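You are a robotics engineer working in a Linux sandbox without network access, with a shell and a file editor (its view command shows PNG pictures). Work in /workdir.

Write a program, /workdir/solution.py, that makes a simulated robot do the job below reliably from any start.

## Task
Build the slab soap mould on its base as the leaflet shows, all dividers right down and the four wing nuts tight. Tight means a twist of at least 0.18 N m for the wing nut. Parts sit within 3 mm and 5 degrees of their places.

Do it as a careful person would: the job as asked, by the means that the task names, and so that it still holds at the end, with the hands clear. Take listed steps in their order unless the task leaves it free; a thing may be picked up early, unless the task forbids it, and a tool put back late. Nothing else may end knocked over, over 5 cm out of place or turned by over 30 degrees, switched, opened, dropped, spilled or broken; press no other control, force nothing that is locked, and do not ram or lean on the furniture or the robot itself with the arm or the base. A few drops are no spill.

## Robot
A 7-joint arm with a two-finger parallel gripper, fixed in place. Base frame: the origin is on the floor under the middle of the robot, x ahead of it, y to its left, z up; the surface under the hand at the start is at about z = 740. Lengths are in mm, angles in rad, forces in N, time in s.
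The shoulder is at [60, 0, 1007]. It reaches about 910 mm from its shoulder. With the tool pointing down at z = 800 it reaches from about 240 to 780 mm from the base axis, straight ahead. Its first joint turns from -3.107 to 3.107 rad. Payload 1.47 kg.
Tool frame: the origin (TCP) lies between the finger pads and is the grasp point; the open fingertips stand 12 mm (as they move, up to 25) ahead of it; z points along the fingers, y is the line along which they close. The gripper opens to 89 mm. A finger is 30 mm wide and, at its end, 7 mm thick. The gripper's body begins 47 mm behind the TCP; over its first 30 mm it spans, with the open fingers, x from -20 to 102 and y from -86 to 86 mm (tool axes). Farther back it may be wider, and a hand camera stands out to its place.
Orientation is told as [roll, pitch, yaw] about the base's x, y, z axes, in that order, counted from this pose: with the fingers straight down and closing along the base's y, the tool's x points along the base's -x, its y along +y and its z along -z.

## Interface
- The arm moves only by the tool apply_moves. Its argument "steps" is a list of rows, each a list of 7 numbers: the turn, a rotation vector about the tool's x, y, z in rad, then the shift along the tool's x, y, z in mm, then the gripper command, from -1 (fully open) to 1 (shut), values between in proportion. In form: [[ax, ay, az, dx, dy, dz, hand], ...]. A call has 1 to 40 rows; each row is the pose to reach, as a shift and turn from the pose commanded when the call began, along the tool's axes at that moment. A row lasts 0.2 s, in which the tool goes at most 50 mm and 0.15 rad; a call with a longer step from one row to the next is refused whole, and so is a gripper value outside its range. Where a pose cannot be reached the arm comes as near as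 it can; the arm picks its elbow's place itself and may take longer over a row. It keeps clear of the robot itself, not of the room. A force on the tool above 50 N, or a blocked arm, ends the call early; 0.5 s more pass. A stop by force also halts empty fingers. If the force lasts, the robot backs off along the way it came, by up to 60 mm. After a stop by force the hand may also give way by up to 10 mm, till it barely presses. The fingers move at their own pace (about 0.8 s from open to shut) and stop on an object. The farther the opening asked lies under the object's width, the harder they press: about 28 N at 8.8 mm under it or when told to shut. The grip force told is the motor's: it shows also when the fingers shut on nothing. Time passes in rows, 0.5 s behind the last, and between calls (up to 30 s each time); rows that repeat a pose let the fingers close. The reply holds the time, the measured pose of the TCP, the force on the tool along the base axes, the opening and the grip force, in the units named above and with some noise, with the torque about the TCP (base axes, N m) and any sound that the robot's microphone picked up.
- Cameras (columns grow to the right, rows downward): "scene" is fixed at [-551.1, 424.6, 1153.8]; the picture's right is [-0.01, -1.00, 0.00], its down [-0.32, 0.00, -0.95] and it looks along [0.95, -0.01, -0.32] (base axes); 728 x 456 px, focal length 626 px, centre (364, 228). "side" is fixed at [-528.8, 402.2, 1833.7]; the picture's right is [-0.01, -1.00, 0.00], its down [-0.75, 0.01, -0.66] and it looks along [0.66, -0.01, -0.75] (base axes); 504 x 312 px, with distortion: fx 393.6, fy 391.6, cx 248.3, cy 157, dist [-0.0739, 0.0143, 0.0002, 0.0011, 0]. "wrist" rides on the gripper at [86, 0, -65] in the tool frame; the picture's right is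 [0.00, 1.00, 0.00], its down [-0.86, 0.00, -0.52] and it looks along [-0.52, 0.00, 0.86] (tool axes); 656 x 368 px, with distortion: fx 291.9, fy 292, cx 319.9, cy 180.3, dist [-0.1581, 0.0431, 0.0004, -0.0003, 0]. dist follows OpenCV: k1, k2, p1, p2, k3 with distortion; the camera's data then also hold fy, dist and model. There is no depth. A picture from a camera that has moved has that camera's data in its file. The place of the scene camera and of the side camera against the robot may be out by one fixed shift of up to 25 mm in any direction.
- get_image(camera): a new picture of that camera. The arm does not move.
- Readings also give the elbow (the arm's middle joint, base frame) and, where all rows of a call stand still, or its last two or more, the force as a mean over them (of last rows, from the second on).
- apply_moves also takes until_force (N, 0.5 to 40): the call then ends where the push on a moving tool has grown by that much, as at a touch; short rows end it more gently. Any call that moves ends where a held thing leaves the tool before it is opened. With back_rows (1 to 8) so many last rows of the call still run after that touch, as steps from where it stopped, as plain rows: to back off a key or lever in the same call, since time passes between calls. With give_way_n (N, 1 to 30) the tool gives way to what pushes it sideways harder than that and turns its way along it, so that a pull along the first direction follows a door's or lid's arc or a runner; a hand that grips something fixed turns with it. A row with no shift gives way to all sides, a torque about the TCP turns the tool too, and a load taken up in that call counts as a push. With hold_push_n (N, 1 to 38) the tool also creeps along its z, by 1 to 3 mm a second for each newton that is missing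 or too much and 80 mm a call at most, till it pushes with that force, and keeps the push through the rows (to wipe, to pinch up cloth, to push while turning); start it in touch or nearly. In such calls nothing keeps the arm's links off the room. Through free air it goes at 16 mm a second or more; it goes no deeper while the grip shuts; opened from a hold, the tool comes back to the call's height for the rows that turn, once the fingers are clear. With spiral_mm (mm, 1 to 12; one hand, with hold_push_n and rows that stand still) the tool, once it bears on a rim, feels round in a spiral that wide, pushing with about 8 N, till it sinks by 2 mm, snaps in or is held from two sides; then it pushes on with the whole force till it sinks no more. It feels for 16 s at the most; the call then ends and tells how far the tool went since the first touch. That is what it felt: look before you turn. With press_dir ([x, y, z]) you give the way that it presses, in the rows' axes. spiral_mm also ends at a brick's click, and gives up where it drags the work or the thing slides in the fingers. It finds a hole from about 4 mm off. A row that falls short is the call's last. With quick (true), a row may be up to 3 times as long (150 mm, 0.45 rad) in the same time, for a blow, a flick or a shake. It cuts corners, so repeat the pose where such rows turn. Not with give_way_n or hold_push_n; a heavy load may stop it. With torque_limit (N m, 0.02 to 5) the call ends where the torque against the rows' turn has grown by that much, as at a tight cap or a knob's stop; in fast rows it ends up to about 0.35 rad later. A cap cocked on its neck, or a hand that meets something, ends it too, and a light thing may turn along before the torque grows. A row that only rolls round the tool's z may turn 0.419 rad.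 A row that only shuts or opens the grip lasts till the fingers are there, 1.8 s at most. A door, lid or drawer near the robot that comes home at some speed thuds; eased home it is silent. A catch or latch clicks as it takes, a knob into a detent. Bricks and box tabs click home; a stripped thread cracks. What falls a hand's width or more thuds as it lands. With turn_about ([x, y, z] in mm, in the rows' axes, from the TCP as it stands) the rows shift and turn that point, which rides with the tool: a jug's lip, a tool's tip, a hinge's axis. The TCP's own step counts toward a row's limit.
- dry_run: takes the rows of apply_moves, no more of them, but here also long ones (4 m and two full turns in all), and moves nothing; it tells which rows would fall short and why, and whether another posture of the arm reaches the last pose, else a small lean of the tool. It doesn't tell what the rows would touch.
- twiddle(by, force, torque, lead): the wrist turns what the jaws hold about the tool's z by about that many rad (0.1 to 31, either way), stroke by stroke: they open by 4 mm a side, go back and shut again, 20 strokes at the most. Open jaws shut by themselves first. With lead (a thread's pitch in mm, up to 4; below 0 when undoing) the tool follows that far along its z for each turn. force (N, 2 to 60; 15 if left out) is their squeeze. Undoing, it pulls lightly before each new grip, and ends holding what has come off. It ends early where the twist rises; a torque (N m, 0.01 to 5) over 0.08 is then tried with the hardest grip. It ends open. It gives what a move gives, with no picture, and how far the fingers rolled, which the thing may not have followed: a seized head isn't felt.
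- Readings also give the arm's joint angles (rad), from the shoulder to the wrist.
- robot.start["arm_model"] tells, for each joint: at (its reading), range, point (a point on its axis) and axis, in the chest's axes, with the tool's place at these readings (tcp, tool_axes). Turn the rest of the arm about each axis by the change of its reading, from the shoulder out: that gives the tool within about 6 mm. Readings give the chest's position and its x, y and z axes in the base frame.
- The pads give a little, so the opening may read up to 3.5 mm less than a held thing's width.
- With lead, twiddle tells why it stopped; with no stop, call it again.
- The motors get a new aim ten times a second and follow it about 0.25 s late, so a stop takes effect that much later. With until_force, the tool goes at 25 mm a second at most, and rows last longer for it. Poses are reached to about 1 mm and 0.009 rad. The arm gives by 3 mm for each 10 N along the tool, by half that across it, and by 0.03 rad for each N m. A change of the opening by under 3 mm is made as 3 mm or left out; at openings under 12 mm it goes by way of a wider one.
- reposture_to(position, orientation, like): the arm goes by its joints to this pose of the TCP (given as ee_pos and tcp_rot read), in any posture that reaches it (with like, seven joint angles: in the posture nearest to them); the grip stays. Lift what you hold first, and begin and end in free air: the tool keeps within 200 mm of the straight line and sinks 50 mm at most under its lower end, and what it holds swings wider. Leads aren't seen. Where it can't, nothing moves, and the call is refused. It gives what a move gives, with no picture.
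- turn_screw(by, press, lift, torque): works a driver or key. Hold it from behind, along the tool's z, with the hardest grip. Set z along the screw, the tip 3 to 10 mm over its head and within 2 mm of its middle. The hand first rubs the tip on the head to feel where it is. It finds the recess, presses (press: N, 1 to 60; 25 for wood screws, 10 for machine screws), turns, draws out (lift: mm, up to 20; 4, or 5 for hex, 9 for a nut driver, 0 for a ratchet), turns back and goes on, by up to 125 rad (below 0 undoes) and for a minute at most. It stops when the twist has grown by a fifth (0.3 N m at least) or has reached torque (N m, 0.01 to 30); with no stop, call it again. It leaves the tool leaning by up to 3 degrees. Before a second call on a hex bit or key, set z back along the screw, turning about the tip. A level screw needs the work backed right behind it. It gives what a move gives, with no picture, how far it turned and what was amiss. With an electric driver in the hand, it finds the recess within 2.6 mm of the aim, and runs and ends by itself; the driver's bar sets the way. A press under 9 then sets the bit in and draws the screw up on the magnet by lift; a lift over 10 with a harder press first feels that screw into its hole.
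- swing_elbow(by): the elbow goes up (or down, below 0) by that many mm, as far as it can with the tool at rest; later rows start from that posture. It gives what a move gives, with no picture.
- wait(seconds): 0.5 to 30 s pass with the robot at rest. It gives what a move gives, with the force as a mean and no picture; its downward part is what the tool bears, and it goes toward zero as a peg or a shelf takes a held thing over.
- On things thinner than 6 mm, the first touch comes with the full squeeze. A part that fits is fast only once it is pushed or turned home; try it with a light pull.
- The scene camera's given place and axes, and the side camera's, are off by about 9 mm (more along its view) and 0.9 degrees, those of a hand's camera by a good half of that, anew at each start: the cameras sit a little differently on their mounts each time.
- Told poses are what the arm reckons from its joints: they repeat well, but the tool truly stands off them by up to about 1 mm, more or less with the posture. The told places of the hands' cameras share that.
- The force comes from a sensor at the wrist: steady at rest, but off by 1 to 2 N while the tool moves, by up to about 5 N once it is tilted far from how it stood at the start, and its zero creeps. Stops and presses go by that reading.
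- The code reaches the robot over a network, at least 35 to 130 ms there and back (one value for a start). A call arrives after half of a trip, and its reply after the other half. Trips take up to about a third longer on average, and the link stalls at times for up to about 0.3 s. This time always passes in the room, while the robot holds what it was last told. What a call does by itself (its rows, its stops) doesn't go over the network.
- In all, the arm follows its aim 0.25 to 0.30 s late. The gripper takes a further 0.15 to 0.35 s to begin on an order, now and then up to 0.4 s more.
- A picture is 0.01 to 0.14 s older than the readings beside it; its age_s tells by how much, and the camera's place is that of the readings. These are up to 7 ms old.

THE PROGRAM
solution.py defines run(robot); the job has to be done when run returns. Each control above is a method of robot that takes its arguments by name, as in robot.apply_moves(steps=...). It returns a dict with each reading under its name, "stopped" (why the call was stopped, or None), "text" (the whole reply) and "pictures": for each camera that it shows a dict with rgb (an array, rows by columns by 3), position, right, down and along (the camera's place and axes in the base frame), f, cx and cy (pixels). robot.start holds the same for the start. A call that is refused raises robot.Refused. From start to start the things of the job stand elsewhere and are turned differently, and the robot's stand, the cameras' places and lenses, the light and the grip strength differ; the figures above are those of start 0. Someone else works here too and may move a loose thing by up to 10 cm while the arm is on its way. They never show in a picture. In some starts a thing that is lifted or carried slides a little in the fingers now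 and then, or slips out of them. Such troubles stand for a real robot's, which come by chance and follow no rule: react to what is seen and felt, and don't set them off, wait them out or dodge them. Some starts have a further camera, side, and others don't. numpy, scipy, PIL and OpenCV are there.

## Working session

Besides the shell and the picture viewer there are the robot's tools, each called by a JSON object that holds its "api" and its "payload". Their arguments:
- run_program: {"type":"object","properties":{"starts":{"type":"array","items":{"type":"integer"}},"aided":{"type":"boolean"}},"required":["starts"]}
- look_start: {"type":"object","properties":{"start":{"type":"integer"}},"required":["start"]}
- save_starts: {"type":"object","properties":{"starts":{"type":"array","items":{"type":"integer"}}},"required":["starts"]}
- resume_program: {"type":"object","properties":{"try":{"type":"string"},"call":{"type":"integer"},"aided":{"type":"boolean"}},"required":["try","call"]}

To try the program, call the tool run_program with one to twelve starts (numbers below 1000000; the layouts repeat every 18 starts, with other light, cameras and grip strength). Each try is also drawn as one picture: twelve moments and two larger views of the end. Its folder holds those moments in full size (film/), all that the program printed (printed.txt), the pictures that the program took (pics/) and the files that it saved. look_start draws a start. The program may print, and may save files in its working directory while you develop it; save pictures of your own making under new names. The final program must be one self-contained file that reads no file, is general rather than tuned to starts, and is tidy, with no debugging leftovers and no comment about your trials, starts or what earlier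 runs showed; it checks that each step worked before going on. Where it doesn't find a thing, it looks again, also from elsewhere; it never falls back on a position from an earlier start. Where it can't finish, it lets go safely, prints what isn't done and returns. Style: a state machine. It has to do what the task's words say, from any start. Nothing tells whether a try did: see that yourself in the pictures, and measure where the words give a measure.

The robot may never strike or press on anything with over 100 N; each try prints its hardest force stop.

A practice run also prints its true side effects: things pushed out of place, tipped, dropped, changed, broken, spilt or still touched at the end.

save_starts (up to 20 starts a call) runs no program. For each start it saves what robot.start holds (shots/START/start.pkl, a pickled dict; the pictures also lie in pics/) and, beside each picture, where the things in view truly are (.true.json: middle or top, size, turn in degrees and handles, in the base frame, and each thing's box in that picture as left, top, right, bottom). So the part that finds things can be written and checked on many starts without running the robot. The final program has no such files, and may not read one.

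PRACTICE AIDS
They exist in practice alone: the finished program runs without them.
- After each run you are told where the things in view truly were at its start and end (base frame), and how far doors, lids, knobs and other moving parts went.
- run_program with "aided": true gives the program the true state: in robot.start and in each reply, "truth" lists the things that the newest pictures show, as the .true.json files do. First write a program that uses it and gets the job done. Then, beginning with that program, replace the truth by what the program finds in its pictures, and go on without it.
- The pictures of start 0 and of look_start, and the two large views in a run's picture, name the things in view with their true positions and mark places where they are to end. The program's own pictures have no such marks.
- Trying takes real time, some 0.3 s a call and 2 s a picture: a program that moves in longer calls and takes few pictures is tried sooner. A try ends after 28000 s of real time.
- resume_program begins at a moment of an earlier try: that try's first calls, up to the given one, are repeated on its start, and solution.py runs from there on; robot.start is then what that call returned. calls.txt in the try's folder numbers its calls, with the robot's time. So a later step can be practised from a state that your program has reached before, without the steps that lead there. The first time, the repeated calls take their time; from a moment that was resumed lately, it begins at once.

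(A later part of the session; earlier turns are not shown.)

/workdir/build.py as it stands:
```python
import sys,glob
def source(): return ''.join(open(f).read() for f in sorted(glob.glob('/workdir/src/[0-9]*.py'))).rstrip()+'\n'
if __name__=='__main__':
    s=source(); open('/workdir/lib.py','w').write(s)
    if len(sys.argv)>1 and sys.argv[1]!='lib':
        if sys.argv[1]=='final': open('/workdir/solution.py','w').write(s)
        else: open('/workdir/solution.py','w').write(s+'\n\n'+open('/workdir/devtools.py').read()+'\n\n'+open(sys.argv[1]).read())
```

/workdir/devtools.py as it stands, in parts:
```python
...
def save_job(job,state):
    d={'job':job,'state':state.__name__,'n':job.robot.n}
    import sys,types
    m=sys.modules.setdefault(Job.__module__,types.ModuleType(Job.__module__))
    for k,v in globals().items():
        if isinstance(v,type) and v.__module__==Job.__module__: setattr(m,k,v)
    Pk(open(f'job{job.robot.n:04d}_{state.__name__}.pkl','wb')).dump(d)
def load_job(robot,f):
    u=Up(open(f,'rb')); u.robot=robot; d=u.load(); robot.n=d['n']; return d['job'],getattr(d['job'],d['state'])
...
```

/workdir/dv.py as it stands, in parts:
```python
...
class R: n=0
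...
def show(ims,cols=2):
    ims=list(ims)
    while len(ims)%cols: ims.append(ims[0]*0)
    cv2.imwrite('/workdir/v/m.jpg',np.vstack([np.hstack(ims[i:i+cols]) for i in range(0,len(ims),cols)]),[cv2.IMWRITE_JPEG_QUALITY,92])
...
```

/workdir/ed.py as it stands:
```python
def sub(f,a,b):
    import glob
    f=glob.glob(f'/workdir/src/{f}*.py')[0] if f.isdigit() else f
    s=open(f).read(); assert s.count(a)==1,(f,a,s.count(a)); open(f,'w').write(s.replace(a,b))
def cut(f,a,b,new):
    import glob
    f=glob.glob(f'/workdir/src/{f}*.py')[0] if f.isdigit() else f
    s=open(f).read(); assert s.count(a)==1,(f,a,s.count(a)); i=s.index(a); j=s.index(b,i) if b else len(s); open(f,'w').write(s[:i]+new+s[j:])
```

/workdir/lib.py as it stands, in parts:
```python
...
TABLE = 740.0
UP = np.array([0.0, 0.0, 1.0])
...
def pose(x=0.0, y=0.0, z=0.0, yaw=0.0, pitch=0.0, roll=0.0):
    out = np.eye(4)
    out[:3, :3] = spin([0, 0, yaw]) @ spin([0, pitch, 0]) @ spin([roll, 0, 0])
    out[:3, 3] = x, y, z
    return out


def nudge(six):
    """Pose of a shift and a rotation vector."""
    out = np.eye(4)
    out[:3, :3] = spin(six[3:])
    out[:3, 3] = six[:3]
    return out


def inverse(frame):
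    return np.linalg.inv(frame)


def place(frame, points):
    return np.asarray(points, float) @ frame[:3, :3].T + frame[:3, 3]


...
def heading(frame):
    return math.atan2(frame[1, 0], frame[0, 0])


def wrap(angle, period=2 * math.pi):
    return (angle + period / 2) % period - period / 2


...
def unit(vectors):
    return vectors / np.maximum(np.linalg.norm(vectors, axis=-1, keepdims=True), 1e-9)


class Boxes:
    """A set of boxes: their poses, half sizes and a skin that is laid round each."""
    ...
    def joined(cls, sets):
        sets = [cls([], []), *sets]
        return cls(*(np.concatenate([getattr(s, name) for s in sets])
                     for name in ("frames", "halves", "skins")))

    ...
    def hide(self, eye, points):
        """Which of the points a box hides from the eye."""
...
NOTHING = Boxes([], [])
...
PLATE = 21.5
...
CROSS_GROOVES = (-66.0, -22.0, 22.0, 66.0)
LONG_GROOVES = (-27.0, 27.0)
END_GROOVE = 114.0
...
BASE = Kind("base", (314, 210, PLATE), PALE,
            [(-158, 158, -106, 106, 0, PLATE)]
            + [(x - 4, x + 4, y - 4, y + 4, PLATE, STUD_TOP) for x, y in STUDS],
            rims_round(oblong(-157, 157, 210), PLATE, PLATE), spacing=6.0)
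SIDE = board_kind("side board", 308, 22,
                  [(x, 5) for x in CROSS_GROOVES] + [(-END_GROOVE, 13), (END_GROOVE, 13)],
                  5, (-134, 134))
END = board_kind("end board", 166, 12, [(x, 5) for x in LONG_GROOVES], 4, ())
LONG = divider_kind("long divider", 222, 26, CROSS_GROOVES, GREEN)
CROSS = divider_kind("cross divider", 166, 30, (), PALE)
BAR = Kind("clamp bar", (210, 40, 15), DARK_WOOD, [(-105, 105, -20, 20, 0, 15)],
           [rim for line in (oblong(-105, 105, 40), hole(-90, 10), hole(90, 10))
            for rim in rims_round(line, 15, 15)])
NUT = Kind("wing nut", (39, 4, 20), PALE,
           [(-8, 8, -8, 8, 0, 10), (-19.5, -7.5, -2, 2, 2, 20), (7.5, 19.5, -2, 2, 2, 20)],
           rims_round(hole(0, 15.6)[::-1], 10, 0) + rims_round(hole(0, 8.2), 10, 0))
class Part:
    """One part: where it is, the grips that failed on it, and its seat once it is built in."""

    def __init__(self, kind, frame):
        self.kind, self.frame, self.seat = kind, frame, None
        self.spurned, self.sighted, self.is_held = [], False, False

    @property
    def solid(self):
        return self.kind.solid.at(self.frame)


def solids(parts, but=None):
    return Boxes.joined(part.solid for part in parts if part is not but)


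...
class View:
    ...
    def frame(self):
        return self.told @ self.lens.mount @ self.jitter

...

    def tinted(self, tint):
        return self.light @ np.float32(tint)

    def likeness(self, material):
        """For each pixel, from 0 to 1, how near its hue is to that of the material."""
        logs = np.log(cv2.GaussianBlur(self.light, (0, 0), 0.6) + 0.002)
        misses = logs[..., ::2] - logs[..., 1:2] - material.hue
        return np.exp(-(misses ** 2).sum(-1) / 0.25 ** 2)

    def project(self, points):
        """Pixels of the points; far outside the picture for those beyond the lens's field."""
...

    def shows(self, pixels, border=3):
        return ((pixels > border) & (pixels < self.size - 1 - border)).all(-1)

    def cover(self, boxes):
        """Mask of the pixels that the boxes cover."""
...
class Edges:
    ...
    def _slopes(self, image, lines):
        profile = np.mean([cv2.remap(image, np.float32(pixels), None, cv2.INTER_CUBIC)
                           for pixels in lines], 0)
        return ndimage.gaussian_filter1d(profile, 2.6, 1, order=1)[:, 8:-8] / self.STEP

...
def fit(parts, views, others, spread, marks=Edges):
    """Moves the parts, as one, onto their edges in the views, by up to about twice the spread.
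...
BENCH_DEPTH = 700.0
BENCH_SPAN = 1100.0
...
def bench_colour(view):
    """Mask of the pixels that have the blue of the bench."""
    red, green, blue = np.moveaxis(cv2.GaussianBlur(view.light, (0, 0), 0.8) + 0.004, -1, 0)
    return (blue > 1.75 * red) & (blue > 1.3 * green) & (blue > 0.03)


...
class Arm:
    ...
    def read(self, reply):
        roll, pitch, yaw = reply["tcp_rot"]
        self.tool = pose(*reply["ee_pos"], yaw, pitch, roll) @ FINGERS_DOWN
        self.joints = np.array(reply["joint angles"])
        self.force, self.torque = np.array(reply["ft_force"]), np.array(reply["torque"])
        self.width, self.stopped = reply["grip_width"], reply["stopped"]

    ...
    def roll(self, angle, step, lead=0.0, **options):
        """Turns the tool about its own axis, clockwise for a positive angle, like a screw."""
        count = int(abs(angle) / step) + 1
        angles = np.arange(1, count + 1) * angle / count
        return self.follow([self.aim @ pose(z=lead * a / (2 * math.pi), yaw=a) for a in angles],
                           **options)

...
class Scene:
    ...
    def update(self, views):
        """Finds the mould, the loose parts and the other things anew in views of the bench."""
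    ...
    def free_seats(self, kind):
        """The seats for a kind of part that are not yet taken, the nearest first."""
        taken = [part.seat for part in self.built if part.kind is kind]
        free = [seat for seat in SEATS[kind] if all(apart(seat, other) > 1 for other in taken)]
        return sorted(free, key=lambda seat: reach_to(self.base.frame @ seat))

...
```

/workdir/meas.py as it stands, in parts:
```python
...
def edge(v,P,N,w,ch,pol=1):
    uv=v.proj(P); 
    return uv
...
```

```bash
cd /workdir && cat > src/57_fallen.py <<'E'
# ---------------------------------------------------------------- finding parts that have fallen

ANY_WAY = np.array([1.5, 1.5, 1.5, 0.03, 0.012, 0.012])


class Wire:
    """Points on the edges of an oblong slab, each with its edge's way and its faces' normals.

    Notches in the slab's far and near rim are (place, width, depth); a tab has a depth below 0.
    """

    def __init__(self, size, frame, far=(), near=()):
        length, width, thick = size
        outline = []
        for side, notches in ((1, near), (-1, far)):
            rim = [(-length / 2, 0)]
            for x, wide, deep in sorted(notches):
                rim += [(x - wide / 2, 0), (x - wide / 2, deep), (x + wide / 2, deep),
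                        (x + wide / 2, 0)]
            outline += [(side * x, side * (y - width / 2), 0) for x, y in rim + [(length / 2, 0)]]
        sides = np.roll(outline, -1, 0) - outline
        normals = unit(np.cross(sides, UP))
        lines = []
        for corner, side, normal, before in zip(outline, sides, normals, np.roll(normals, 1, 0)):
            lines += [(corner, side, normal, -UP), (corner + UP * thick, side, normal, UP)]
            if np.cross(before, normal)[2] > 0:
                lines.append((corner, UP * thick, before, normal))
        rows = [(start + way * (k + 0.5) / count, unit(way), first, second)
                for start, way, first, second in lines
                for count in [int(np.linalg.norm(way) / 5.5)] for k in range(count)]
        points, *vectors = map(np.array, zip(*rows))
        self.points = place(frame, points)
        self.ways, *self.normals = (vector @ frame[:3, :3].T for vector in vectors)

    def facing(self, frames, eye):
        """For each pose, which of the points lie on a face that is turned to the eye."""
        eyes = np.einsum("...ji,...j->...i", frames[..., :3, :3], eye - frames[..., :3, 3])
        return np.maximum(*(eyes @ n.T - (self.points * n).sum(1) for n in self.normals)) > 0


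ON_EDGE = pose(0, 2, 23, roll=math.pi / 2)
WIRES = {BASE: Wire((316, 212, PLATE), pose()),
         SIDE: Wire(SIDE.size, pose(), [(x, 5, 5) for x in CROSS_GROOVES]
                    + [(-END_GROOVE, 13, 5), (END_GROOVE, 13, 5)]),
         END: Wire(END.size, pose(), [(x, 5, 4) for x in LONG_GROOVES]),
         LONG: Wire((222, 46, 4), ON_EDGE, [(x, 5, 23) for x in CROSS_GROOVES] + [(0, 26, -20)]),
         CROSS: Wire((166, 46, 4), ON_EDGE, [(0, 30, -20)], [(x, 5, 23) for x in LONG_GROOVES]),
         BAR: Wire(BAR.size, pose())}


class Creases(Edges):
    """All the edges of a part that rests in any way, whichever side of them is the brighter."""

    def _marks(self, part, view):
        wire, turn = WIRES[part.kind], part.frame[:3, :3].T
        shown = wire.facing(part.frame, view.eye)
        points, ways = place(part.frame, wire.points[shown]), wire.ways[shown] @ turn
        return points, ways, np.cross(ways, points - view.eye)

    def _strengths(self, part, view, lines):
        return np.maximum(np.linalg.norm(self._slopes(view.shades, lines), axis=2) - 0.02, 0)


class Traces:
    """The edges of a material in a view that no known thing accounts for, sorted by their way."""

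    WAYS = np.arange(12) * math.pi / 12

    def __init__(self, view, material, known, blind):
        self.view = view
        across, down = (ndimage.gaussian_filter(view.shades, (0.8, 0.8, 0), order)
                        for order in ((0, 1, 0), (1, 0, 0)))
        slope = 1000 * np.sqrt(((across + 1j * down) ** 2).sum(-1))
        edges = cv2.Canny(np.int16(slope.real), np.int16(slope.imag), 20, 45, L2gradient=True)
        for part in known:
            wire = WIRES[part.kind]
            shown = wire.facing(part.frame, view.eye)
            shown &= ~solids(known, part).hide(view.eye, place(part.frame, wire.points))
            dashes = wire.points[shown, None] + wire.ways[shown, None] * [[-4], [4]]
            dashes = view.project(place(part.frame, dashes))
            cv2.polylines(edges, np.int32(np.round(dashes[view.shows(dashes, -20).all(1)])),
                          False, 0, 3)
        edges = (edges > 0) & (ndimage.maximum_filter(view.likeness(material), 5) > 0.4)
        edges &= ~view.cover(Boxes.joined([view.hand, blind]))
        self.sets = [edges & (abs(wrap(np.angle(slope * 1j) - way, math.pi)) < 0.26)
                     for way in self.WAYS]
        gaps = np.array([cv2.distanceTransform(np.uint8(~s), cv2.DIST_L2, 3) for s in self.sets])
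        self.evidence = np.exp(-gaps ** 2 / 4) - ndimage.binary_erosion(bench_colour(view), None, 2)

    def stretches(self):
        """The rays to both ends of each straight stretch of edge."""
        for edges, way in zip(self.sets, self.WAYS):
            labels, _ = ndimage.label(edges, np.ones((3, 3)))
            for rows, columns in ndimage.value_indices(labels, ignore_value=0).values():
                if len(rows) > 22:
                    order = np.argsort(columns * math.cos(way) + rows * math.sin(way))
                    pixels = np.c_[columns, rows][order]
                    yield self.view.rays([pixels[1:5].mean(0), pixels[-5:-1].mean(0)])

    def at(self, points, ways):
        """The evidence for edges through the points: up to 1, and -1 on the bare bench."""
        pixels = self.view.project(points)
        right, down = np.moveaxis(self.view.project(points + ways) - pixels, -1, 0)
        way = np.int32(np.round(np.arctan2(down, right) / self.WAYS[1])) % len(self.WAYS)
        shown = self.view.shows(pixels)
        column, row = np.moveaxis(np.int32(np.round(pixels)) * shown[..., None], -1, 0)
        return self.evidence[way, row, column] * shown


def lines_in_space(traces, bench, longest, count):
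    """Ends of the straight edges over the bench on which the views agree best."""
    heights = np.array([pair for pair in itertools.product(range(0, 130, 4), repeat=2)
                        if np.ptp(pair) < 60]) + TABLE
    rated = []
    for trace in traces:
        eye = trace.view.eye
        for rays in trace.stretches():
            ends = eye + rays * ((heights - eye[2]) / np.minimum(rays[:, 2], -1e-3))[..., None]
            x, y, _ = place(inverse(bench), ends).T
            spans = ends[:, 1] - ends[:, 0]
            lengths = np.linalg.norm(spans, axis=1)
            fits = ((x > -BENCH_SPAN) & (x < 15) & (y > -40) & (y < BENCH_DEPTH - 60)).all(0)
            fits &= (abs(spans[:, 2]) < 0.6 * lengths) & (lengths < longest + 5)
            if fits.any():
                points = np.linspace(ends[fits, 0], ends[fits, 1], 7)
                support = sum(other.at(points, unit(spans[fits])).mean(0)
                              for other in traces if other is not trace)
                best = support.argmax()
                rated.append((support[best] * lengths[fits][best] ** 0.5, ends[fits][best]))
    lines = []
    for _, ends in sorted(rated, key=lambda pair: -pair[0]):
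        if len(lines) < count and all(
                np.linalg.norm(np.cross(ends - start, unit(end - start)), axis=1).max() > 5
                for start, end in lines):
            lines.append(ends)
    return lines


def support_for(kind, frames, traces):
    """For each pose of a part, how much of its edges the traces show."""
    wire, turns = WIRES[kind], frames[:, :3, :3].transpose(0, 2, 1)
    points, ways = wire.points[::3] @ turns + frames[:, None, :3, 3], wire.ways[::3] @ turns
    total = np.where(points[..., 2].min(1) > TABLE - 5, 0, -math.inf)
    for trace in traces:
        shown = wire.facing(frames, trace.view.eye)[:, ::3] & (total > -math.inf)[:, None]
        total += np.bincount(np.nonzero(shown)[0], trace.at(points[shown], ways[shown]),
                             len(frames))
    return total


def part_along(kind, ends, traces):
    """The best supported part that has one of its long edges on the line, with that support."""
    way = unit(ends[1] - ends[0])
    line = pose(*ends.mean(0), math.atan2(way[1], way[0]), -math.asin(way[2]))
    length, width, height = 2 * kind.solid.halves[0]
    play = max(length - np.linalg.norm(ends[1] - ends[0]), 0) / 2 + 3
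    frames = np.array([line @ pose(roll=roll) @ pose(0, y, -z) for z in (0, height)
                       for y in (-width / 2, width / 2) for roll in np.arange(0, 6.28, 0.105)])
    rough = np.max([support_for(kind, frames @ pose(x), traces) for x in (-play, 0, play)], 0)
    frames = np.array([frame @ pose(x) for frame in frames[np.argsort(-rough)[:6]]
                       for x in np.arange(-play, play, 2.5)])
    support = support_for(kind, frames, traces)
    return support.max(), Part(kind, frames[support.argmax()])


def settle(part, views, others, spread=ANY_WAY):
    """Fits a part that may rest in any way. Tells what share of its edges is borne out."""
    fit([part], views, others, spread, Creases)
    share = fit([part], views, others, spread / 2, Creases)
    if part.kind not in (LONG, CROSS) and part.frame[2, 2] < 0:
        part.frame = part.frame @ pose(z=part.kind.size[2], pitch=math.pi)
    return share
E
cat > e_.py <<'E'
from ed import *
sub('40','''    def tinted(self, tint):''','''    @property
    def shades(self):
        return self.rgb.astype(np.float32) / 160 * np.sqrt(self.lens.gain)

    def tinted(self, tint):''')
sub('40','''    def shows(self, pixels''','''    def rays(self, pixels):
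        """The ways from the eye through the pixels."""
        camera = np.vstack([np.c_[np.diag(self.focal), self.centre], UP])
        flat = cv2.undistortPoints(np.reshape(pixels, (-1, 1, 2)), camera, self.dist)[:, 0]
        return np.c_[flat, np.ones(len(flat))] @ self.frame[:3, :3].T

    def shows(self, pixels''')
E
python3 e_.py; python3 build.py lib
cat >> dv.py <<'E'
def wire_overlay(v,parts,k=2,others=NOTHING):
    im=cv2.resize(np.ascontiguousarray(v.rgb[...,::-1]),None,fx=k,fy=k,interpolation=cv2.INTER_CUBIC)
    for p,c in zip(parts,[(0,0,255),(255,0,255),(0,255,255),(255,255,0),(0,140,255)]*9):
        w=WIRES[p.kind]; P=place(p.frame,w.points); ok=w.facing(p.frame,v.eye)&~Boxes.joined([others,solids(parts,p),v.hand]).hide(v.eye,P)
        for x,y in v.project(P)[ok]: cv2.circle(im,(int(((x+.5)*k-.5)*16),int(((y+.5)*k-.5)*16)),18,c,-1,cv2.LINE_AA,4)
    return im
def centre(p): return place(p.frame,[0,0,p.kind.size[2]/2])
def desc(p,T=()):
    c=centre(p); ts=[t for t in T if t['name']==p.kind.name]; tilt=np.degrees(np.arccos(min(p.frame[2,2],1)))
    out=f'{p.kind.name} {c.round()} yaw {np.degrees(heading(p.frame)):.0f} tilt {tilt:.0f}'
    if ts:
        t=min(ts,key=lambda t:np.linalg.norm(t['centre']-c)); e=np.linalg.norm(t['centre']-c); dt=min(abs(t['tilt']-tilt),abs(180-t['tilt']-tilt))
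        out+=f' | err {e:.1f} dt {dt:.0f}'+(' OK' if e<4 and dt<5 else '')
    return out
E
cat > q40.py <<'E'
from dv import *
# cache the standard finder's result on the final surveys
for s in map(int,sys.argv[1:]):
    job,_=load_job(R(),glob.glob(f'/workdir/runs/037_start{s}/job*_survey.pkl')[0]); sc=job.scene
    old=(sc.leaflet,sc.clutter,sc.rack)
    try: sc.update(job.views)
    except Setback as e: print(s,e)
    sc.leaflet,sc.clutter,sc.rack=old
    os.makedirs(f'fall/{s}',exist_ok=True); os.chdir(f'fall/{s}'); save_job(job,job.survey); os.chdir('../..')
    print('==',s)
    for p in sc.loose:
        if p.kind is not NUT:
            q=Part(p.kind,p.frame); a=fit([q],job.views,solids(sc.parts,p),ANY_WAY/20,Creases); b=settle(q,job.views,solids(sc.parts,p))
            print(f'{a:.2f}',desc(p,job.dropped)[:100],f'-> {b:.2f}',desc(q,job.dropped).split('|')[1])
E
export OMP_NUM_THREADS=1; python3 q40.py 0 1 2 3 4 > o1.txt 2>&1 & python3 q40.py 5 6 7 9 10 > o2.txt 2>&1; wait; cat o1.txt o2.txt
```

```text
== 0
0.88 side board [170. 551. 765.] yaw -136 tilt 0 | err 0.6 dt 0 OK -> 0.92  err 1.6 dt 0 OK
0.83 side board [130. 591. 765.] yaw -136 tilt 0 | err 0.6 dt 0 OK -> 0.85  err 1.4 dt 0 OK
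0.85 end board [108. 712. 765.] yaw -125 tilt 0 | err 0.7 dt 0 OK -> 0.86  err 0.6 dt 0 OK
0.54 long divider [605. 197. 779.] yaw 42 tilt 0 | err 2.3 dt 8 -> 0.58  err 2.2 dt 6
0.81 cross divider [523. 288. 779.] yaw 42 tilt 0 | err 0.7 dt 0 OK -> 0.79  err 1.1 dt 0 OK
0.66 cross divider [588. 217. 779.] yaw 42 tilt 0 | err 0.4 dt 0 OK -> 0.64  err 0.7 dt 1 OK
0.76 cross divider [566. 241. 779.] yaw 42 tilt 0 | err 0.3 dt 0 OK -> 0.75  err 0.5 dt 0 OK
0.77 clamp bar [371. 180. 747.] yaw -43 tilt 0 | err 0.8 dt 0 OK -> 0.88  err 1.7 dt 7
0.81 clamp bar [183. 356. 747.] yaw -49 tilt 0 | err 0.7 dt 0 OK -> 0.85  err 1.8 dt 11
== 1
0.79 side board [151. 532. 765.] yaw -135 tilt 0 | err 2.2 dt 0 OK -> 0.79  err 2.7 dt 1 OK
0.77 side board [219. 526. 765.] yaw -137 tilt 0 | err 2.0 dt 0 OK -> 0.82  err 2.9 dt 0 OK
0.82 end board [ 92. 664. 765.] yaw -135 tilt 0 | err 1.8 dt 0 OK -> 0.83  err 1.3 dt 0 OK
0.83 end board [107. 575. 765.] yaw -130 tilt 0 | err 1.5 dt 0 OK -> 0.82  err 1.2 dt 0 OK
0.41 long divider [616. 151. 779.] yaw -135 tilt 0 | err 3.3 dt 9 -> 0.41  err 4.3 dt 8
0.67 cross divider [522. 246. 779.] yaw 45 tilt 0 | err 1.3 dt 0 OK -> 0.65  err 1.6 dt 0 OK
0.69 cross divider [567. 200. 779.] yaw -135 tilt 0 | err 2.2 dt 0 OK -> 0.69  err 2.4 dt 0 OK
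0.87 clamp bar [229. 248. 748.] yaw -49 tilt 0 | err 1.9 dt 0 OK -> 0.89  err 2.2 dt 1 OK
0.83 clamp bar [412. 148. 747.] yaw -47 tilt 0 | err 1.9 dt 0 OK -> 0.88  err 2.5 dt 4 OK
== 2
0.77 side board [324. 568. 765.] yaw -137 tilt 0 | err 1.7 dt 0 OK -> 0.77  err 1.7 dt 0 OK
0.92 end board [161. 577. 765.] yaw -137 tilt 0 | err 1.5 dt 0 OK -> 0.92  err 1.6 dt 0 OK
0.84 end board [102. 596. 765.] yaw -134 tilt 0 | err 1.6 dt 0 OK -> 0.84  err 2.0 dt 0 OK
0.58 long divider [647. 134. 779.] yaw 38 tilt 0 | err 2.1 dt 9 -> 0.60  err 2.0 dt 8
0.87 cross divider [611. 180. 779.] yaw 38 tilt 0 | err 1.3 dt 0 OK -> 0.87  err 1.1 dt 0 OK
0.89 cross divider [631. 155. 779.] yaw 38 tilt 0 | err 1.0 dt 0 OK -> 0.91  err 0.9 dt 0 OK
0.87 cross divider [589. 204. 779.] yaw 38 tilt 0 | err 1.5 dt 0 OK -> 0.88  err 1.1 dt 0 OK
0.77 cross divider [572. 231. 779.] yaw 38 tilt 0 | err 1.3 dt 0 OK -> 0.77  err 0.9 dt 0 OK
0.81 clamp bar [193. 304. 747.] yaw -35 tilt 0 | err 1.3 dt 0 OK -> 0.80  err 1.2 dt 2 OK
0.81 clamp bar [386. 134. 747.] yaw -49 tilt 0 | err 1.3 dt 0 OK -> 0.85  err 3.0 dt 10
== 3
0.93 side board [146. 544. 765.] yaw -134 tilt 0 | err 0.4 dt 0 OK -> 0.92  err 1.3 dt 0 OK
0.88 end board [178. 635. 765.] yaw -131 tilt 0 | err 0.6 dt 0 OK -> 0.88  err 0.7 dt 0 OK
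0.85 end board [ 47. 620. 765.] yaw -129 tilt 0 | err 0.6 dt 0 OK -> 0.88  err 1.0 dt 1 OK
0.82 long divider [683. 173. 779.] yaw 34 tilt 0 | err 1.1 dt 0 OK -> 0.81  err 1.4 dt 0 OK
0.50 cross divider [651. 222. 779.] yaw 34 tilt 0 | err 1.6 dt 8 -> 0.74  err 1.6 dt 1 OK
0.95 clamp bar [398. 209. 747.] yaw -0 tilt 0 | err 0.7 dt 0 OK -> 0.97  err 1.1 dt 1 OK
0.84 clamp bar [158. 317. 748.] yaw -39 tilt 0 | err 0.6 dt 0 OK -> 0.85  err 0.9 dt 1 OK
== 4
0.94 side board [230. 630. 765.] yaw -131 tilt 0 | err 1.7 dt 0 OK -> 0.93  err 1.8 dt 0 OK
0.93 side board [280. 596. 765.] yaw -135 tilt 0 | err 2.0 dt 0 OK -> 0.93  err 2.0 dt 0 OK
0.91 end board [139. 627. 765.] yaw -136 tilt 0 | err 1.6 dt 0 OK -> 0.91  err 1.9 dt 0 OK
0.89 end board [248. 752. 765.] yaw -115 tilt 0 | err 2.5 dt 0 OK -> 0.91  err 2.8 dt 0 OK
0.53 long divider [726. 293. 779.] yaw -127 tilt 0 | err 0.5 dt 8 -> 0.56  err 1.3 dt 8
0.74 clamp bar [284. 367. 747.] yaw -48 tilt 0 | err 1.4 dt 0 OK -> 0.71  err 1.5 dt 1 OK
== 5
0.92 side board [440. 327. 765.] yaw -177 tilt 0 | err 0.4 dt 0 OK -> 0.92  err 1.0 dt 0 OK
0.87 end board [410. 388. 765.] yaw -179 tilt 0 | err 0.5 dt 0 OK -> 0.88  err 0.6 dt 0 OK
0.85 end board [384. 446. 765.] yaw 171 tilt 0 | err 0.9 dt 0 OK -> 0.90  err 1.2 dt 1 OK
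0.76 long divider [ 535. -289.  779.] yaw -176 tilt 0 | err 1.6 dt 0 OK -> 0.85  err 1.5 dt 1 OK
0.85 cross divider [ 530. -193.  779.] yaw -176 tilt 0 | err 0.4 dt 0 OK -> 0.85  err 0.6 dt 0 OK
0.77 cross divider [ 528. -161.  779.] yaw -176 tilt 0 | err 0.4 dt 0 OK -> 0.77  err 0.8 dt 0 OK
0.25 cross divider [661.   2. 779.] yaw -97 tilt 0 | err 210.2 dt 0 -> 0.20  err 208.5 dt 2
0.86 clamp bar [303. 133. 747.] yaw -92 tilt 0 | err 0.8 dt 0 OK -> 0.66  err 2.6 dt 11
0.79 clamp bar [ 305. -114.  748.] yaw -98 tilt 0 | err 0.9 dt 0 OK -> 0.86  err 1.9 dt 6
== 6
0.92 side board [270. 603. 765.] yaw -136 tilt 0 | err 0.9 dt 0 OK -> 0.92  err 0.9 dt 0 OK
0.89 side board [225. 623. 765.] yaw -133 tilt 0 | err 0.5 dt 0 OK -> 0.88  err 0.8 dt 0 OK
0.64 long divider [733. 220. 779.] yaw -124 tilt 0 | err 2.4 dt 7 -> 0.84  err 1.2 dt 1 OK
0.80 cross divider [623. 293. 779.] yaw -124 tilt 0 | err 0.7 dt 0 OK -> 0.78  err 1.1 dt 0 OK
0.64 cross divider [645. 279. 779.] yaw -124 tilt 0 | err 2.2 dt 9 -> 0.86  err 1.1 dt 0 OK
0.46 cross divider [707. 237. 779.] yaw -124 tilt 0 | err 1.9 dt 8 -> 0.51  err 5.9 dt 5
0.78 clamp bar [269. 403. 748.] yaw -39 tilt 0 | err 1.2 dt 0 OK -> 0.90  err 3.4 dt 11
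0.78 clamp bar [454. 222. 748.] yaw -52 tilt 0 | err 0.9 dt 0 OK -> 0.91  err 1.5 dt 6
== 7
0.96 side board [ 84. 635. 765.] yaw -133 tilt 0 | err 1.3 dt 0 OK -> 0.96  err 1.4 dt 0 OK
0.87 end board [ 60. 685. 765.] yaw -138 tilt 0 | err 0.6 dt 0 OK -> 0.87  err 1.0 dt 0 OK
0.84 end board [ 27. 723. 765.] yaw -127 tilt 0 | err 0.9 dt 0 OK -> 0.90  err 1.7 dt 1 OK
0.47 cross divider [604. 286. 779.] yaw -133 tilt 0 | err 2.9 dt 9 -> 0.50  err 3.1 dt 7
0.55 cross divider [548. 337. 779.] yaw -133 tilt 0 | err 2.0 dt 8 -> 0.82  err 1.5 dt 1 OK
0.54 cross divider [525. 359. 779.] yaw -133 tilt 0 | err 2.0 dt 8 -> 0.86  err 1.3 dt 0 OK
0.82 clamp bar [352. 264. 747.] yaw -54 tilt 0 | err 1.7 dt 0 OK -> 0.93  err 0.8 dt 5 OK
== 9
0.94 side board [242. 528. 765.] yaw -137 tilt 0 | err 0.4 dt 0 OK -> 0.93  err 0.4 dt 0 OK
0.90 side board [225. 597. 765.] yaw -133 tilt 0 | err 0.5 dt 0 OK -> 0.90  err 0.5 dt 0 OK
0.86 end board [155. 604. 765.] yaw -140 tilt 0 | err 0.3 dt 0 OK -> 0.86  err 0.6 dt 0 OK
0.86 end board [125. 685. 765.] yaw -135 tilt 0 | err 0.2 dt 0 OK -> 0.88  err 1.0 dt 1 OK
0.77 long divider [671. 144. 779.] yaw 23 tilt 0 | err 0.8 dt 0 OK -> 0.77  err 0.5 dt 0 OK
0.73 cross divider [608. 292. 779.] yaw 24 tilt 0 | err 0.2 dt 0 OK -> 0.72  err 0.5 dt 0 OK
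0.58 cross divider [619. 266. 779.] yaw 23 tilt 0 | err 0.8 dt 5 -> 0.82  err 1.1 dt 0 OK
0.52 cross divider [631. 238. 779.] yaw 23 tilt 0 | err 2.0 dt 8 -> 0.85  err 0.2 dt 0 OK
0.50 cross divider [644. 209. 779.] yaw 23 tilt 0 | err 2.0 dt 8 -> 0.84  err 0.1 dt 1 OK
0.80 clamp bar [380. 127. 747.] yaw -46 tilt 0 | err 0.5 dt 0 OK -> 0.80  err 0.6 dt 2 OK
0.78 clamp bar [222. 313. 747.] yaw -45 tilt 0 | err 0.8 dt 0 OK -> 0.82  err 1.0 dt 4 OK
== 10
0.89 side board [488. 379. 765.] yaw 178 tilt 0 | err 0.7 dt 0 OK -> 0.92  err 1.7 dt 0 OK
0.82 side board [521. 444. 765.] yaw -180 tilt 0 | err 0.9 dt 0 OK -> 0.88  err 1.9 dt 0 OK
0.88 end board [437. 494. 765.] yaw 179 tilt 0 | err 0.9 dt 0 OK -> 0.87  err 1.3 dt 0 OK
0.77 end board [607. 541. 765.] yaw 180 tilt 0 | err 0.6 dt 0 OK -> 0.82  err 1.3 dt 1 OK
0.79 long divider [ 591. -211.  779.] yaw -169 tilt 0 | err 2.2 dt 0 OK -> 0.83  err 1.5 dt 0 OK
0.82 long divider [ 584. -180.  779.] yaw -169 tilt 0 | err 1.9 dt 0 OK -> 0.83  err 1.3 dt 0 OK
0.90 cross divider [ 579. -149.  779.] yaw -169 tilt 0 | err 1.4 dt 0 OK -> 0.89  err 1.6 dt 1 OK
0.53 cross divider [567. -91. 779.] yaw -169 tilt 0 | err 1.6 dt 8 -> 0.55  err 1.8 dt 7
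0.80 clamp bar [351. -34. 748.] yaw -93 tilt 0 | err 1.3 dt 0 OK -> 0.81  err 1.7 dt 4 OK
```

```bash
cd /workdir && cat > q41.py <<'E'
from dv import *
exec(open('try_.py').read())
import collections
res=collections.defaultdict(list)
rng=np.random.default_rng(0)
for s in (0,1,2,3,5,6,7,9):
    job,_=load_job(R(),glob.glob(f'/workdir/fall/{s}/job*_survey.pkl')[0]); sc=job.scene
    for p in sc.loose:
        if p.kind is not NUT and 'OK' in desc(p,job.dropped):
            for name,cls in VAR.items():
                Creases._strengths=cls
                q=Part(p.kind,p.frame@nudge(rng.normal(0,1,6)*ANY_WAY)); b=settle(q,job.views,solids(sc.parts,p))
                res[p.kind.name,name].append((b,np.linalg.norm(centre(q)-centre(p)),np.degrees(np.arccos(q.frame[2,2]))))
for k,v in sorted(res.items()): v=np.array(v); print(k,len(v),'mean',v.mean(0),'min share',v[:,0].min().round(2),'max',v.max(0)[1:])
E
cat > try_.py <<'E'
VAR={'rgb':Creases._strengths,
 'tint':lambda s,p,v,l: abs(s._slopes(v.tinted(p.kind.material.tint),l)),
 'stint':lambda s,p,v,l: abs(s._slopes(v.shades@p.kind.material.tint,l))*1.5,
 'lin':lambda s,p,v,l: np.linalg.norm(s._slopes(v.light,l),axis=2)}
E
python3 q41.py
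```

```text
('clamp bar', 'lin') 15 mean [0.8  1.67 5.04] min share 0.62 max [ 6.36 11.61]
('clamp bar', 'rgb') 15 mean [0.86 1.28 4.5 ] min share 0.67 max [ 3.25 10.56]
('clamp bar', 'stint') 15 mean [0.64 4.5  9.38] min share 0.51 max [10.83 12.45]
('clamp bar', 'tint') 15 mean [0.75 1.74 2.89] min share 0.67 max [4.18 6.79]
('cross divider', 'lin') 13 mean [0.8  0.5  0.56] min share 0.68 max [1.03 1.11]
('cross divider', 'rgb') 13 mean [0.78 0.6  0.22] min share 0.64 max [1.1 0.6]
('cross divider', 'stint') 13 mean [0.79 0.59 0.22] min share 0.67 max [1.1  0.59]
('cross divider', 'tint') 13 mean [0.79 0.5  0.55] min share 0.67 max [1.01 1.02]
('end board', 'lin') 13 mean [0.8  0.65 0.51] min share 0.75 max [1.05 1.01]
('end board', 'rgb') 13 mean [0.87 0.65 0.47] min share 0.82 max [1.18 1.5 ]
('end board', 'stint') 13 mean [0.78 0.74 0.56] min share 0.67 max [1.14 1.13]
('end board', 'tint') 13 mean [0.69 0.92 1.11] min share 0.61 max [2.12 2.37]
('long divider', 'lin') 3 mean [0.81 0.68 0.83] min share 0.77 max [0.84 1.05]
('long divider', 'rgb') 3 mean [0.81 0.93 0.53] min share 0.76 max [1.19 0.9 ]
('long divider', 'stint') 3 mean [0.64 1.06 0.52] min share 0.6 max [1.36 0.67]
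('long divider', 'tint') 3 mean [0.74 0.61 1.19] min share 0.7 max [0.73 1.28]
('side board', 'lin') 12 mean [0.86 0.73 0.28] min share 0.78 max [2.08 1.22]
('side board', 'rgb') 12 mean [0.88 0.94 0.27] min share 0.77 max [2.12 0.6 ]
('side board', 'stint') 12 mean [0.76 0.93 0.41] min share 0.65 max [1.7  0.96]
('side board', 'tint') 12 mean [0.74 0.6  0.49] min share 0.66 max [2.02 1.22]
```

```bash
cd /workdir && cat >> src/57_fallen.py <<'E'


def find_fallen(kind, count, views, bench, known, blind, guesses):
    """Looks for up to so many parts of a kind that rest in any way, besides the known ones."""
    parts = []
    while len(parts) < count:
        traces = [Traces(view, kind.material, known + parts, blind) for view in views]
        supported = sorted((part_along(kind, ends, traces)
                            for ends in lines_in_space(traces, bench, kind.size[0], 20)),
                           key=lambda pair: -pair[0])
        others, before = solids(known + parts), len(parts)
        rated = [(settle(part, views, others), part)
                 for part in [part for _, part in supported[:8]] + guesses]
        for share, part in sorted(rated, key=lambda pair: -pair[0]):
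            if DEBUG: print('     ', f'{share:.2f}', [round(s) for s,p in supported if p is part], desc(part, DEBUG), part.solid.gaps(solids(known + parts)).min().round(1))
            if share > 0.62 and part.solid.gaps(solids(known + parts)).min() > -3:
                parts.append(part)
        if len(parts) == before:
            break
    return parts[:count]


DEBUG = False
E
python3 build.py lib; cat > q42.py <<'E'
import dv
from dv import *
for s in map(int,sys.argv[1:]):
    job,_=load_job(R(),glob.glob(f'/workdir/fall/{s}/job*_survey.pkl')[0]); sc=job.scene; V=job.views; dv.DEBUG=job.dropped if os.environ.get('D') else False
    print('==',s); loose=[p for p in sc.loose if p.kind is not NUT]
    doubt=[p for p in loose if fit([Part(p.kind,p.frame)],V,solids(sc.parts,p),ANY_WAY/20,Creases)<0.72]
    known=[sc.base]+[p for p in loose if p not in doubt]; new=[]
    for kind in (SIDE,END,LONG,CROSS,BAR):
        n=len(sc.free_seats(kind))-sum(p.kind is kind for p in known)
        if n:
            t=time.time(); F=find_fallen(kind,n,V,sc.bench,known,sc.leaflet,[p for p in doubt if p.kind is kind]); known+=F; new+=F
            print(kind.name,'need',n,'got',len(F),f'{time.time()-t:.0f}s',[desc(p,job.dropped).split('yaw')[1] for p in F],flush=True)
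E
export OMP_NUM_THREADS=1; D=1 python3 q42.py 0 1 2 3 4 > o1.txt 2>&1 & D=1 python3 q42.py 5 6 7 9 10 > o2.txt 2>&1; wait; cat o1.txt o2.txt | grep -v '^     '
```

```text
== 0
end board need 1 got 1 8s [' 40 tilt 90 | err 1.0 dt 0 OK']
<string>:1063: RuntimeWarning: overflow encountered in square
long divider need 2 got 2 9s [' -141 tilt 110 | err 1.4 dt 0 OK', ' -138 tilt 8 | err 0.9 dt 0 OK']
cross divider need 2 got 1 20s [' 42 tilt 2 | err 0.9 dt 2 OK']
== 1
long divider need 2 got 2 17s [' -136 tilt 31 | err 2.3 dt 0 OK', ' -134 tilt 10 | err 2.2 dt 1 OK']
cross divider need 4 got 3 21s [' 55 tilt 92 | err 1.5 dt 2 OK', ' -135 tilt 0 | err 2.4 dt 0 OK', ' -135 tilt 0 | err 1.6 dt 0 OK']
== 2
side board need 1 got 0 15s []
long divider need 2 got 2 16s [' -142 tilt 49 | err 2.0 dt 4 OK', ' -142 tilt 9 | err 1.5 dt 0 OK']
== 3
side board need 1 got 1 16s [' -102 tilt 1 | err 0.9 dt 1 OK']
long divider need 1 got 1 10s [' -56 tilt 89 | err 0.3 dt 1 OK']
cross divider need 4 got 3 22s [' 34 tilt 8 | err 1.3 dt 0 OK', ' -146 tilt 1 | err 0.8 dt 1 OK', ' -146 tilt 9 | err 0.8 dt 1 OK']
== 4
long divider need 2 got 2 13s [' -95 tilt 70 | err 1.7 dt 1 OK', ' -127 tilt 8 | err 2.1 dt 0 OK']
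cross divider need 4 got 0 9s []
clamp bar need 1 got 1 8s [' 117 tilt 5 | err 1.4 dt 1 OK']
== 5
side board need 1 got 1 11s [' -175 tilt 89 | err 0.6 dt 1 OK']
<string>:1063: RuntimeWarning: overflow encountered in square
long divider need 1 got 1 6s [' -177 tilt 49 | err 0.8 dt 0 OK']
cross divider need 2 got 0 8s []
== 6
end board need 2 got 2 9s [' -136 tilt 85 | err 2.0 dt 5 OK', ' -124 tilt 74 | err 5.6 dt 16']
long divider need 2 got 2 7s [' 56 tilt 6 | err 1.2 dt 1 OK', ' -126 tilt 90 | err 1.9 dt 0 OK']
cross divider need 3 got 3 18s [' -124 tilt 9 | err 1.1 dt 0 OK', ' 56 tilt 76 | err 1.2 dt 1 OK', ' -124 tilt 8 | err 0.7 dt 0 OK']
== 7
side board need 1 got 1 14s [' -132 tilt 89 | err 1.5 dt 1 OK']
long divider need 2 got 1 20s [' 174 tilt 87 | err 1.4 dt 0 OK']
cross divider need 4 got 4 36s [' -133 tilt 8 | err 1.3 dt 0 OK', ' -133 tilt 9 | err 1.4 dt 1 OK', ' -142 tilt 51 | err 2.0 dt 1 OK', ' -133 tilt 9 | err 1.6 dt 0 OK']
clamp bar need 1 got 0 9s []
== 9
long divider need 1 got 1 8s [' -157 tilt 109 | err 0.6 dt 0 OK']
cross divider need 3 got 3 10s [' 23 tilt 9 | err 0.2 dt 1 OK', ' -157 tilt 8 | err 0.2 dt 0 OK', ' -157 tilt 5 | err 1.1 dt 0 OK']
== 10
cross divider need 3 got 2 42s [' -105 tilt 99 | err 1.3 dt 0 OK', ' -169 tilt 1 | err 1.8 dt 7']
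clamp bar need 1 got 1 13s [' 71 tilt 16 | err 2.2 dt 1 OK']
```

```bash
cd /workdir && cat o1.txt o2.txt | awk '/^==/{s=$2} /^     /{buf=buf"\n"$0; next} /need/{split($0,a," "); if(a[4]!=a[6]){print "== " s, $0; print buf}; buf=""}' | sed 's/cross divider//; s/     //' | grep -v '^$' | awk '/^==/{n=0} {n++; if(n<=7)print}' | cut -c1-120
```

```text
== 0  need 2 got 1 20s [' 42 tilt 2 | err 0.9 dt 2 OK']
 0.64 []  [588. 217. 780.] yaw 42 tilt 1 | err 0.7 dt 1 OK 19.8
 0.62 [90]  [549. 202. 793.] yaw -136 tilt 13 | err 2.5 dt 13 1.1
 0.54 [91]  [263.  98. 754.] yaw 135 tilt 73 | err 306.4 dt 73 78.5
 0.52 [118]  [-13. 377. 759.] yaw -48 tilt 70 | err 543.6 dt 70 62.7
 0.51 [99]  [279.  82. 755.] yaw 134 tilt 72 | err 297.4 dt 72 77.7
 0.50 [97]  [586. 217. 782.] yaw -139 tilt 3 | err 3.4 dt 3 OK -4.4
== 1  need 4 got 3 21s [' 55 tilt 92 | err 1.5 dt 2 OK', ' -135 tilt 0 | err 2.4 dt 0 OK', ' -135 tilt 0 | err 1.6 dt 0 
 0.79 [235]  [468. 330. 764.] yaw 55 tilt 92 | err 1.5 dt 2 OK -0.7
 0.78 [198]  [468. 330. 764.] yaw -125 tilt 92 | err 1.5 dt 2 OK -4.2
 0.69 [193]  [568. 200. 780.] yaw -135 tilt 0 | err 2.4 dt 0 OK 32.0
 0.69 [165]  [568. 200. 780.] yaw -135 tilt 0 | err 2.4 dt 0 OK -4.0
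 0.69 []  [568. 200. 780.] yaw -135 tilt 0 | err 2.4 dt 0 OK -4.0
 0.65 [206]  [522. 246. 780.] yaw -135 tilt 0 | err 1.6 dt 0 OK 37.6
== 2 side board need 1 got 0 15s []
 0.88 [252] side board [284. 429. 800.] yaw -112 tilt 15 | err 1.4 dt 0 OK -6.0
 0.88 [271] side board [284. 429. 800.] yaw -112 tilt 15 | err 1.4 dt 0 OK -6.0
 0.88 [262] side board [284. 429. 800.] yaw -112 tilt 15 | err 1.4 dt 0 OK -6.0
 0.88 [260] side board [284. 429. 800.] yaw -112 tilt 15 | err 1.4 dt 0 OK -6.0
 0.88 [240] side board [284. 429. 800.] yaw -112 tilt 15 | err 1.4 dt 0 OK -6.0
 0.88 [236] side board [284. 429. 800.] yaw -112 tilt 15 | err 1.4 dt 0 OK -6.0
== 3  need 4 got 3 22s [' 34 tilt 8 | err 1.3 dt 0 OK', ' -146 tilt 1 | err 0.8 dt 1 OK', ' -146 tilt 9 | err 0.8 dt 1 O
 0.83 [128]  [523. 394. 773.] yaw 166 tilt 99 | err 0.6 dt 2 OK -23.2
 0.83 [120]  [523. 394. 773.] yaw 166 tilt 99 | err 0.6 dt 2 OK -23.5
 0.83 [143]  [523. 394. 772.] yaw 166 tilt 100 | err 0.6 dt 1 OK -22.6
 0.77 []  [649. 223. 780.] yaw 34 tilt 9 | err 1.6 dt 1 OK 41.9
 0.74 [132]  [612. 279. 780.] yaw -146 tilt 1 | err 0.8 dt 1 OK 5.8
 0.74 [131]  [612. 279. 780.] yaw -146 tilt 1 | err 0.8 dt 1 OK -4.0
== 4  need 4 got 0 9s []
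 0.80 [121]  [618. 377. 779.] yaw -127 tilt 8 | err 2.0 dt 0 OK -3.8
 0.80 [135]  [618. 377. 779.] yaw -127 tilt 8 | err 2.1 dt 0 OK -3.7
 0.48 [110]  [419. 248. 751.] yaw 116 tilt 113 | err 237.5 dt 59 1.3
 0.42 [111]  [139. 424. 778.] yaw -36 tilt 148 | err 482.0 dt 24 39.8
 0.40 [106]  [391. 179. 786.] yaw 140 tilt 24 | err 300.2 dt 16 43.4
 0.36 [102]  [433. 216. 761.] yaw -63 tilt 67 | err 244.5 dt 59 14.9
== 5  need 2 got 0 8s []
 0.62 [109]  [ 536. -213.  792.] yaw -176 tilt 9 | err 3.5 dt 3 OK 0.7
 0.56 [135]  [203. 297. 748.] yaw -90 tilt 71 | err 562.5 dt 71 47.8
 0.55 [109]  [ 535. -207.  777.] yaw -176 tilt 9 | err 14.7 dt 9 4.6
 0.52 [116]  [211. 331. 770.] yaw -96 tilt 72 | err 585.2 dt 72 31.5
 0.52 [107]  [256. 363. 801.] yaw -103 tilt 38 | err 591.2 dt 38 29.7
 0.51 [133]  [210. 287. 768.] yaw -88 tilt 71 | err 549.6 dt 71 41.2
== 7 long divider need 2 got 1 20s [' 174 tilt 87 | err 1.4 dt 0 OK']
 0.92 [212] long divider [526. 223. 784.] yaw 174 tilt 87 | err 1.4 dt 0 OK -1.3
 0.92 [208] long divider [526. 223. 784.] yaw 174 tilt 87 | err 1.4 dt 0 OK -4.1
 0.92 [242] long divider [526. 223. 784.] yaw 174 tilt 87 | err 1.4 dt 0 OK -4.1
 0.92 [211] long divider [526. 223. 784.] yaw 174 tilt 87 | err 1.4 dt 0 OK -4.1
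 0.92 [246] long divider [526. 223. 784.] yaw 174 tilt 87 | err 1.4 dt 0 OK -4.1
 0.92 [196] long divider [526. 223. 784.] yaw 174 tilt 88 | err 1.4 dt 1 OK -4.3
== 7 clamp bar need 1 got 0 9s []
 0.86 [240] clamp bar [232. 443. 763.] yaw 95 tilt 10 | err 1.0 dt 0 OK -8.9
 0.86 [240] clamp bar [232. 443. 763.] yaw 95 tilt 10 | err 1.0 dt 0 OK -9.0
 0.86 [173] clamp bar [232. 443. 763.] yaw -85 tilt 10 | err 1.0 dt 0 OK -8.9
 0.86 [238] clamp bar [232. 443. 763.] yaw -85 tilt 10 | err 1.0 dt 0 OK -8.9
 0.46 [132] clamp bar [239. 444. 756.] yaw 95 tilt 77 | err 11.1 dt 67 -34.5
 0.41 [124] clamp bar [227. 481. 774.] yaw -85 tilt 13 | err 40.6 dt 3 -17.9
== 10  need 3 got 2 42s [' -105 tilt 99 | err 1.3 dt 0 OK', ' -169 tilt 1 | err 1.8 dt 7']
 0.95 [204]  [557.  -1. 792.] yaw -105 tilt 99 | err 1.3 dt 0 OK 0.6
 0.95 [229]  [557.  -1. 792.] yaw 75 tilt 99 | err 1.3 dt 0 OK -4.0
 0.55 []  [567. -91. 779.] yaw -168 tilt 1 | err 1.8 dt 7 10.3
 0.51 [140]  [458. 170. 759.] yaw -108 tilt 108 | err 201.8 dt 9 -15.9
 0.50 [160]  [444. 128. 756.] yaw 71 tilt 106 | err 176.8 dt 7 -21.9
 0.48 [147]  [445. 127. 759.] yaw -108 tilt 100 | err 175.1 dt 1 -13.2
```

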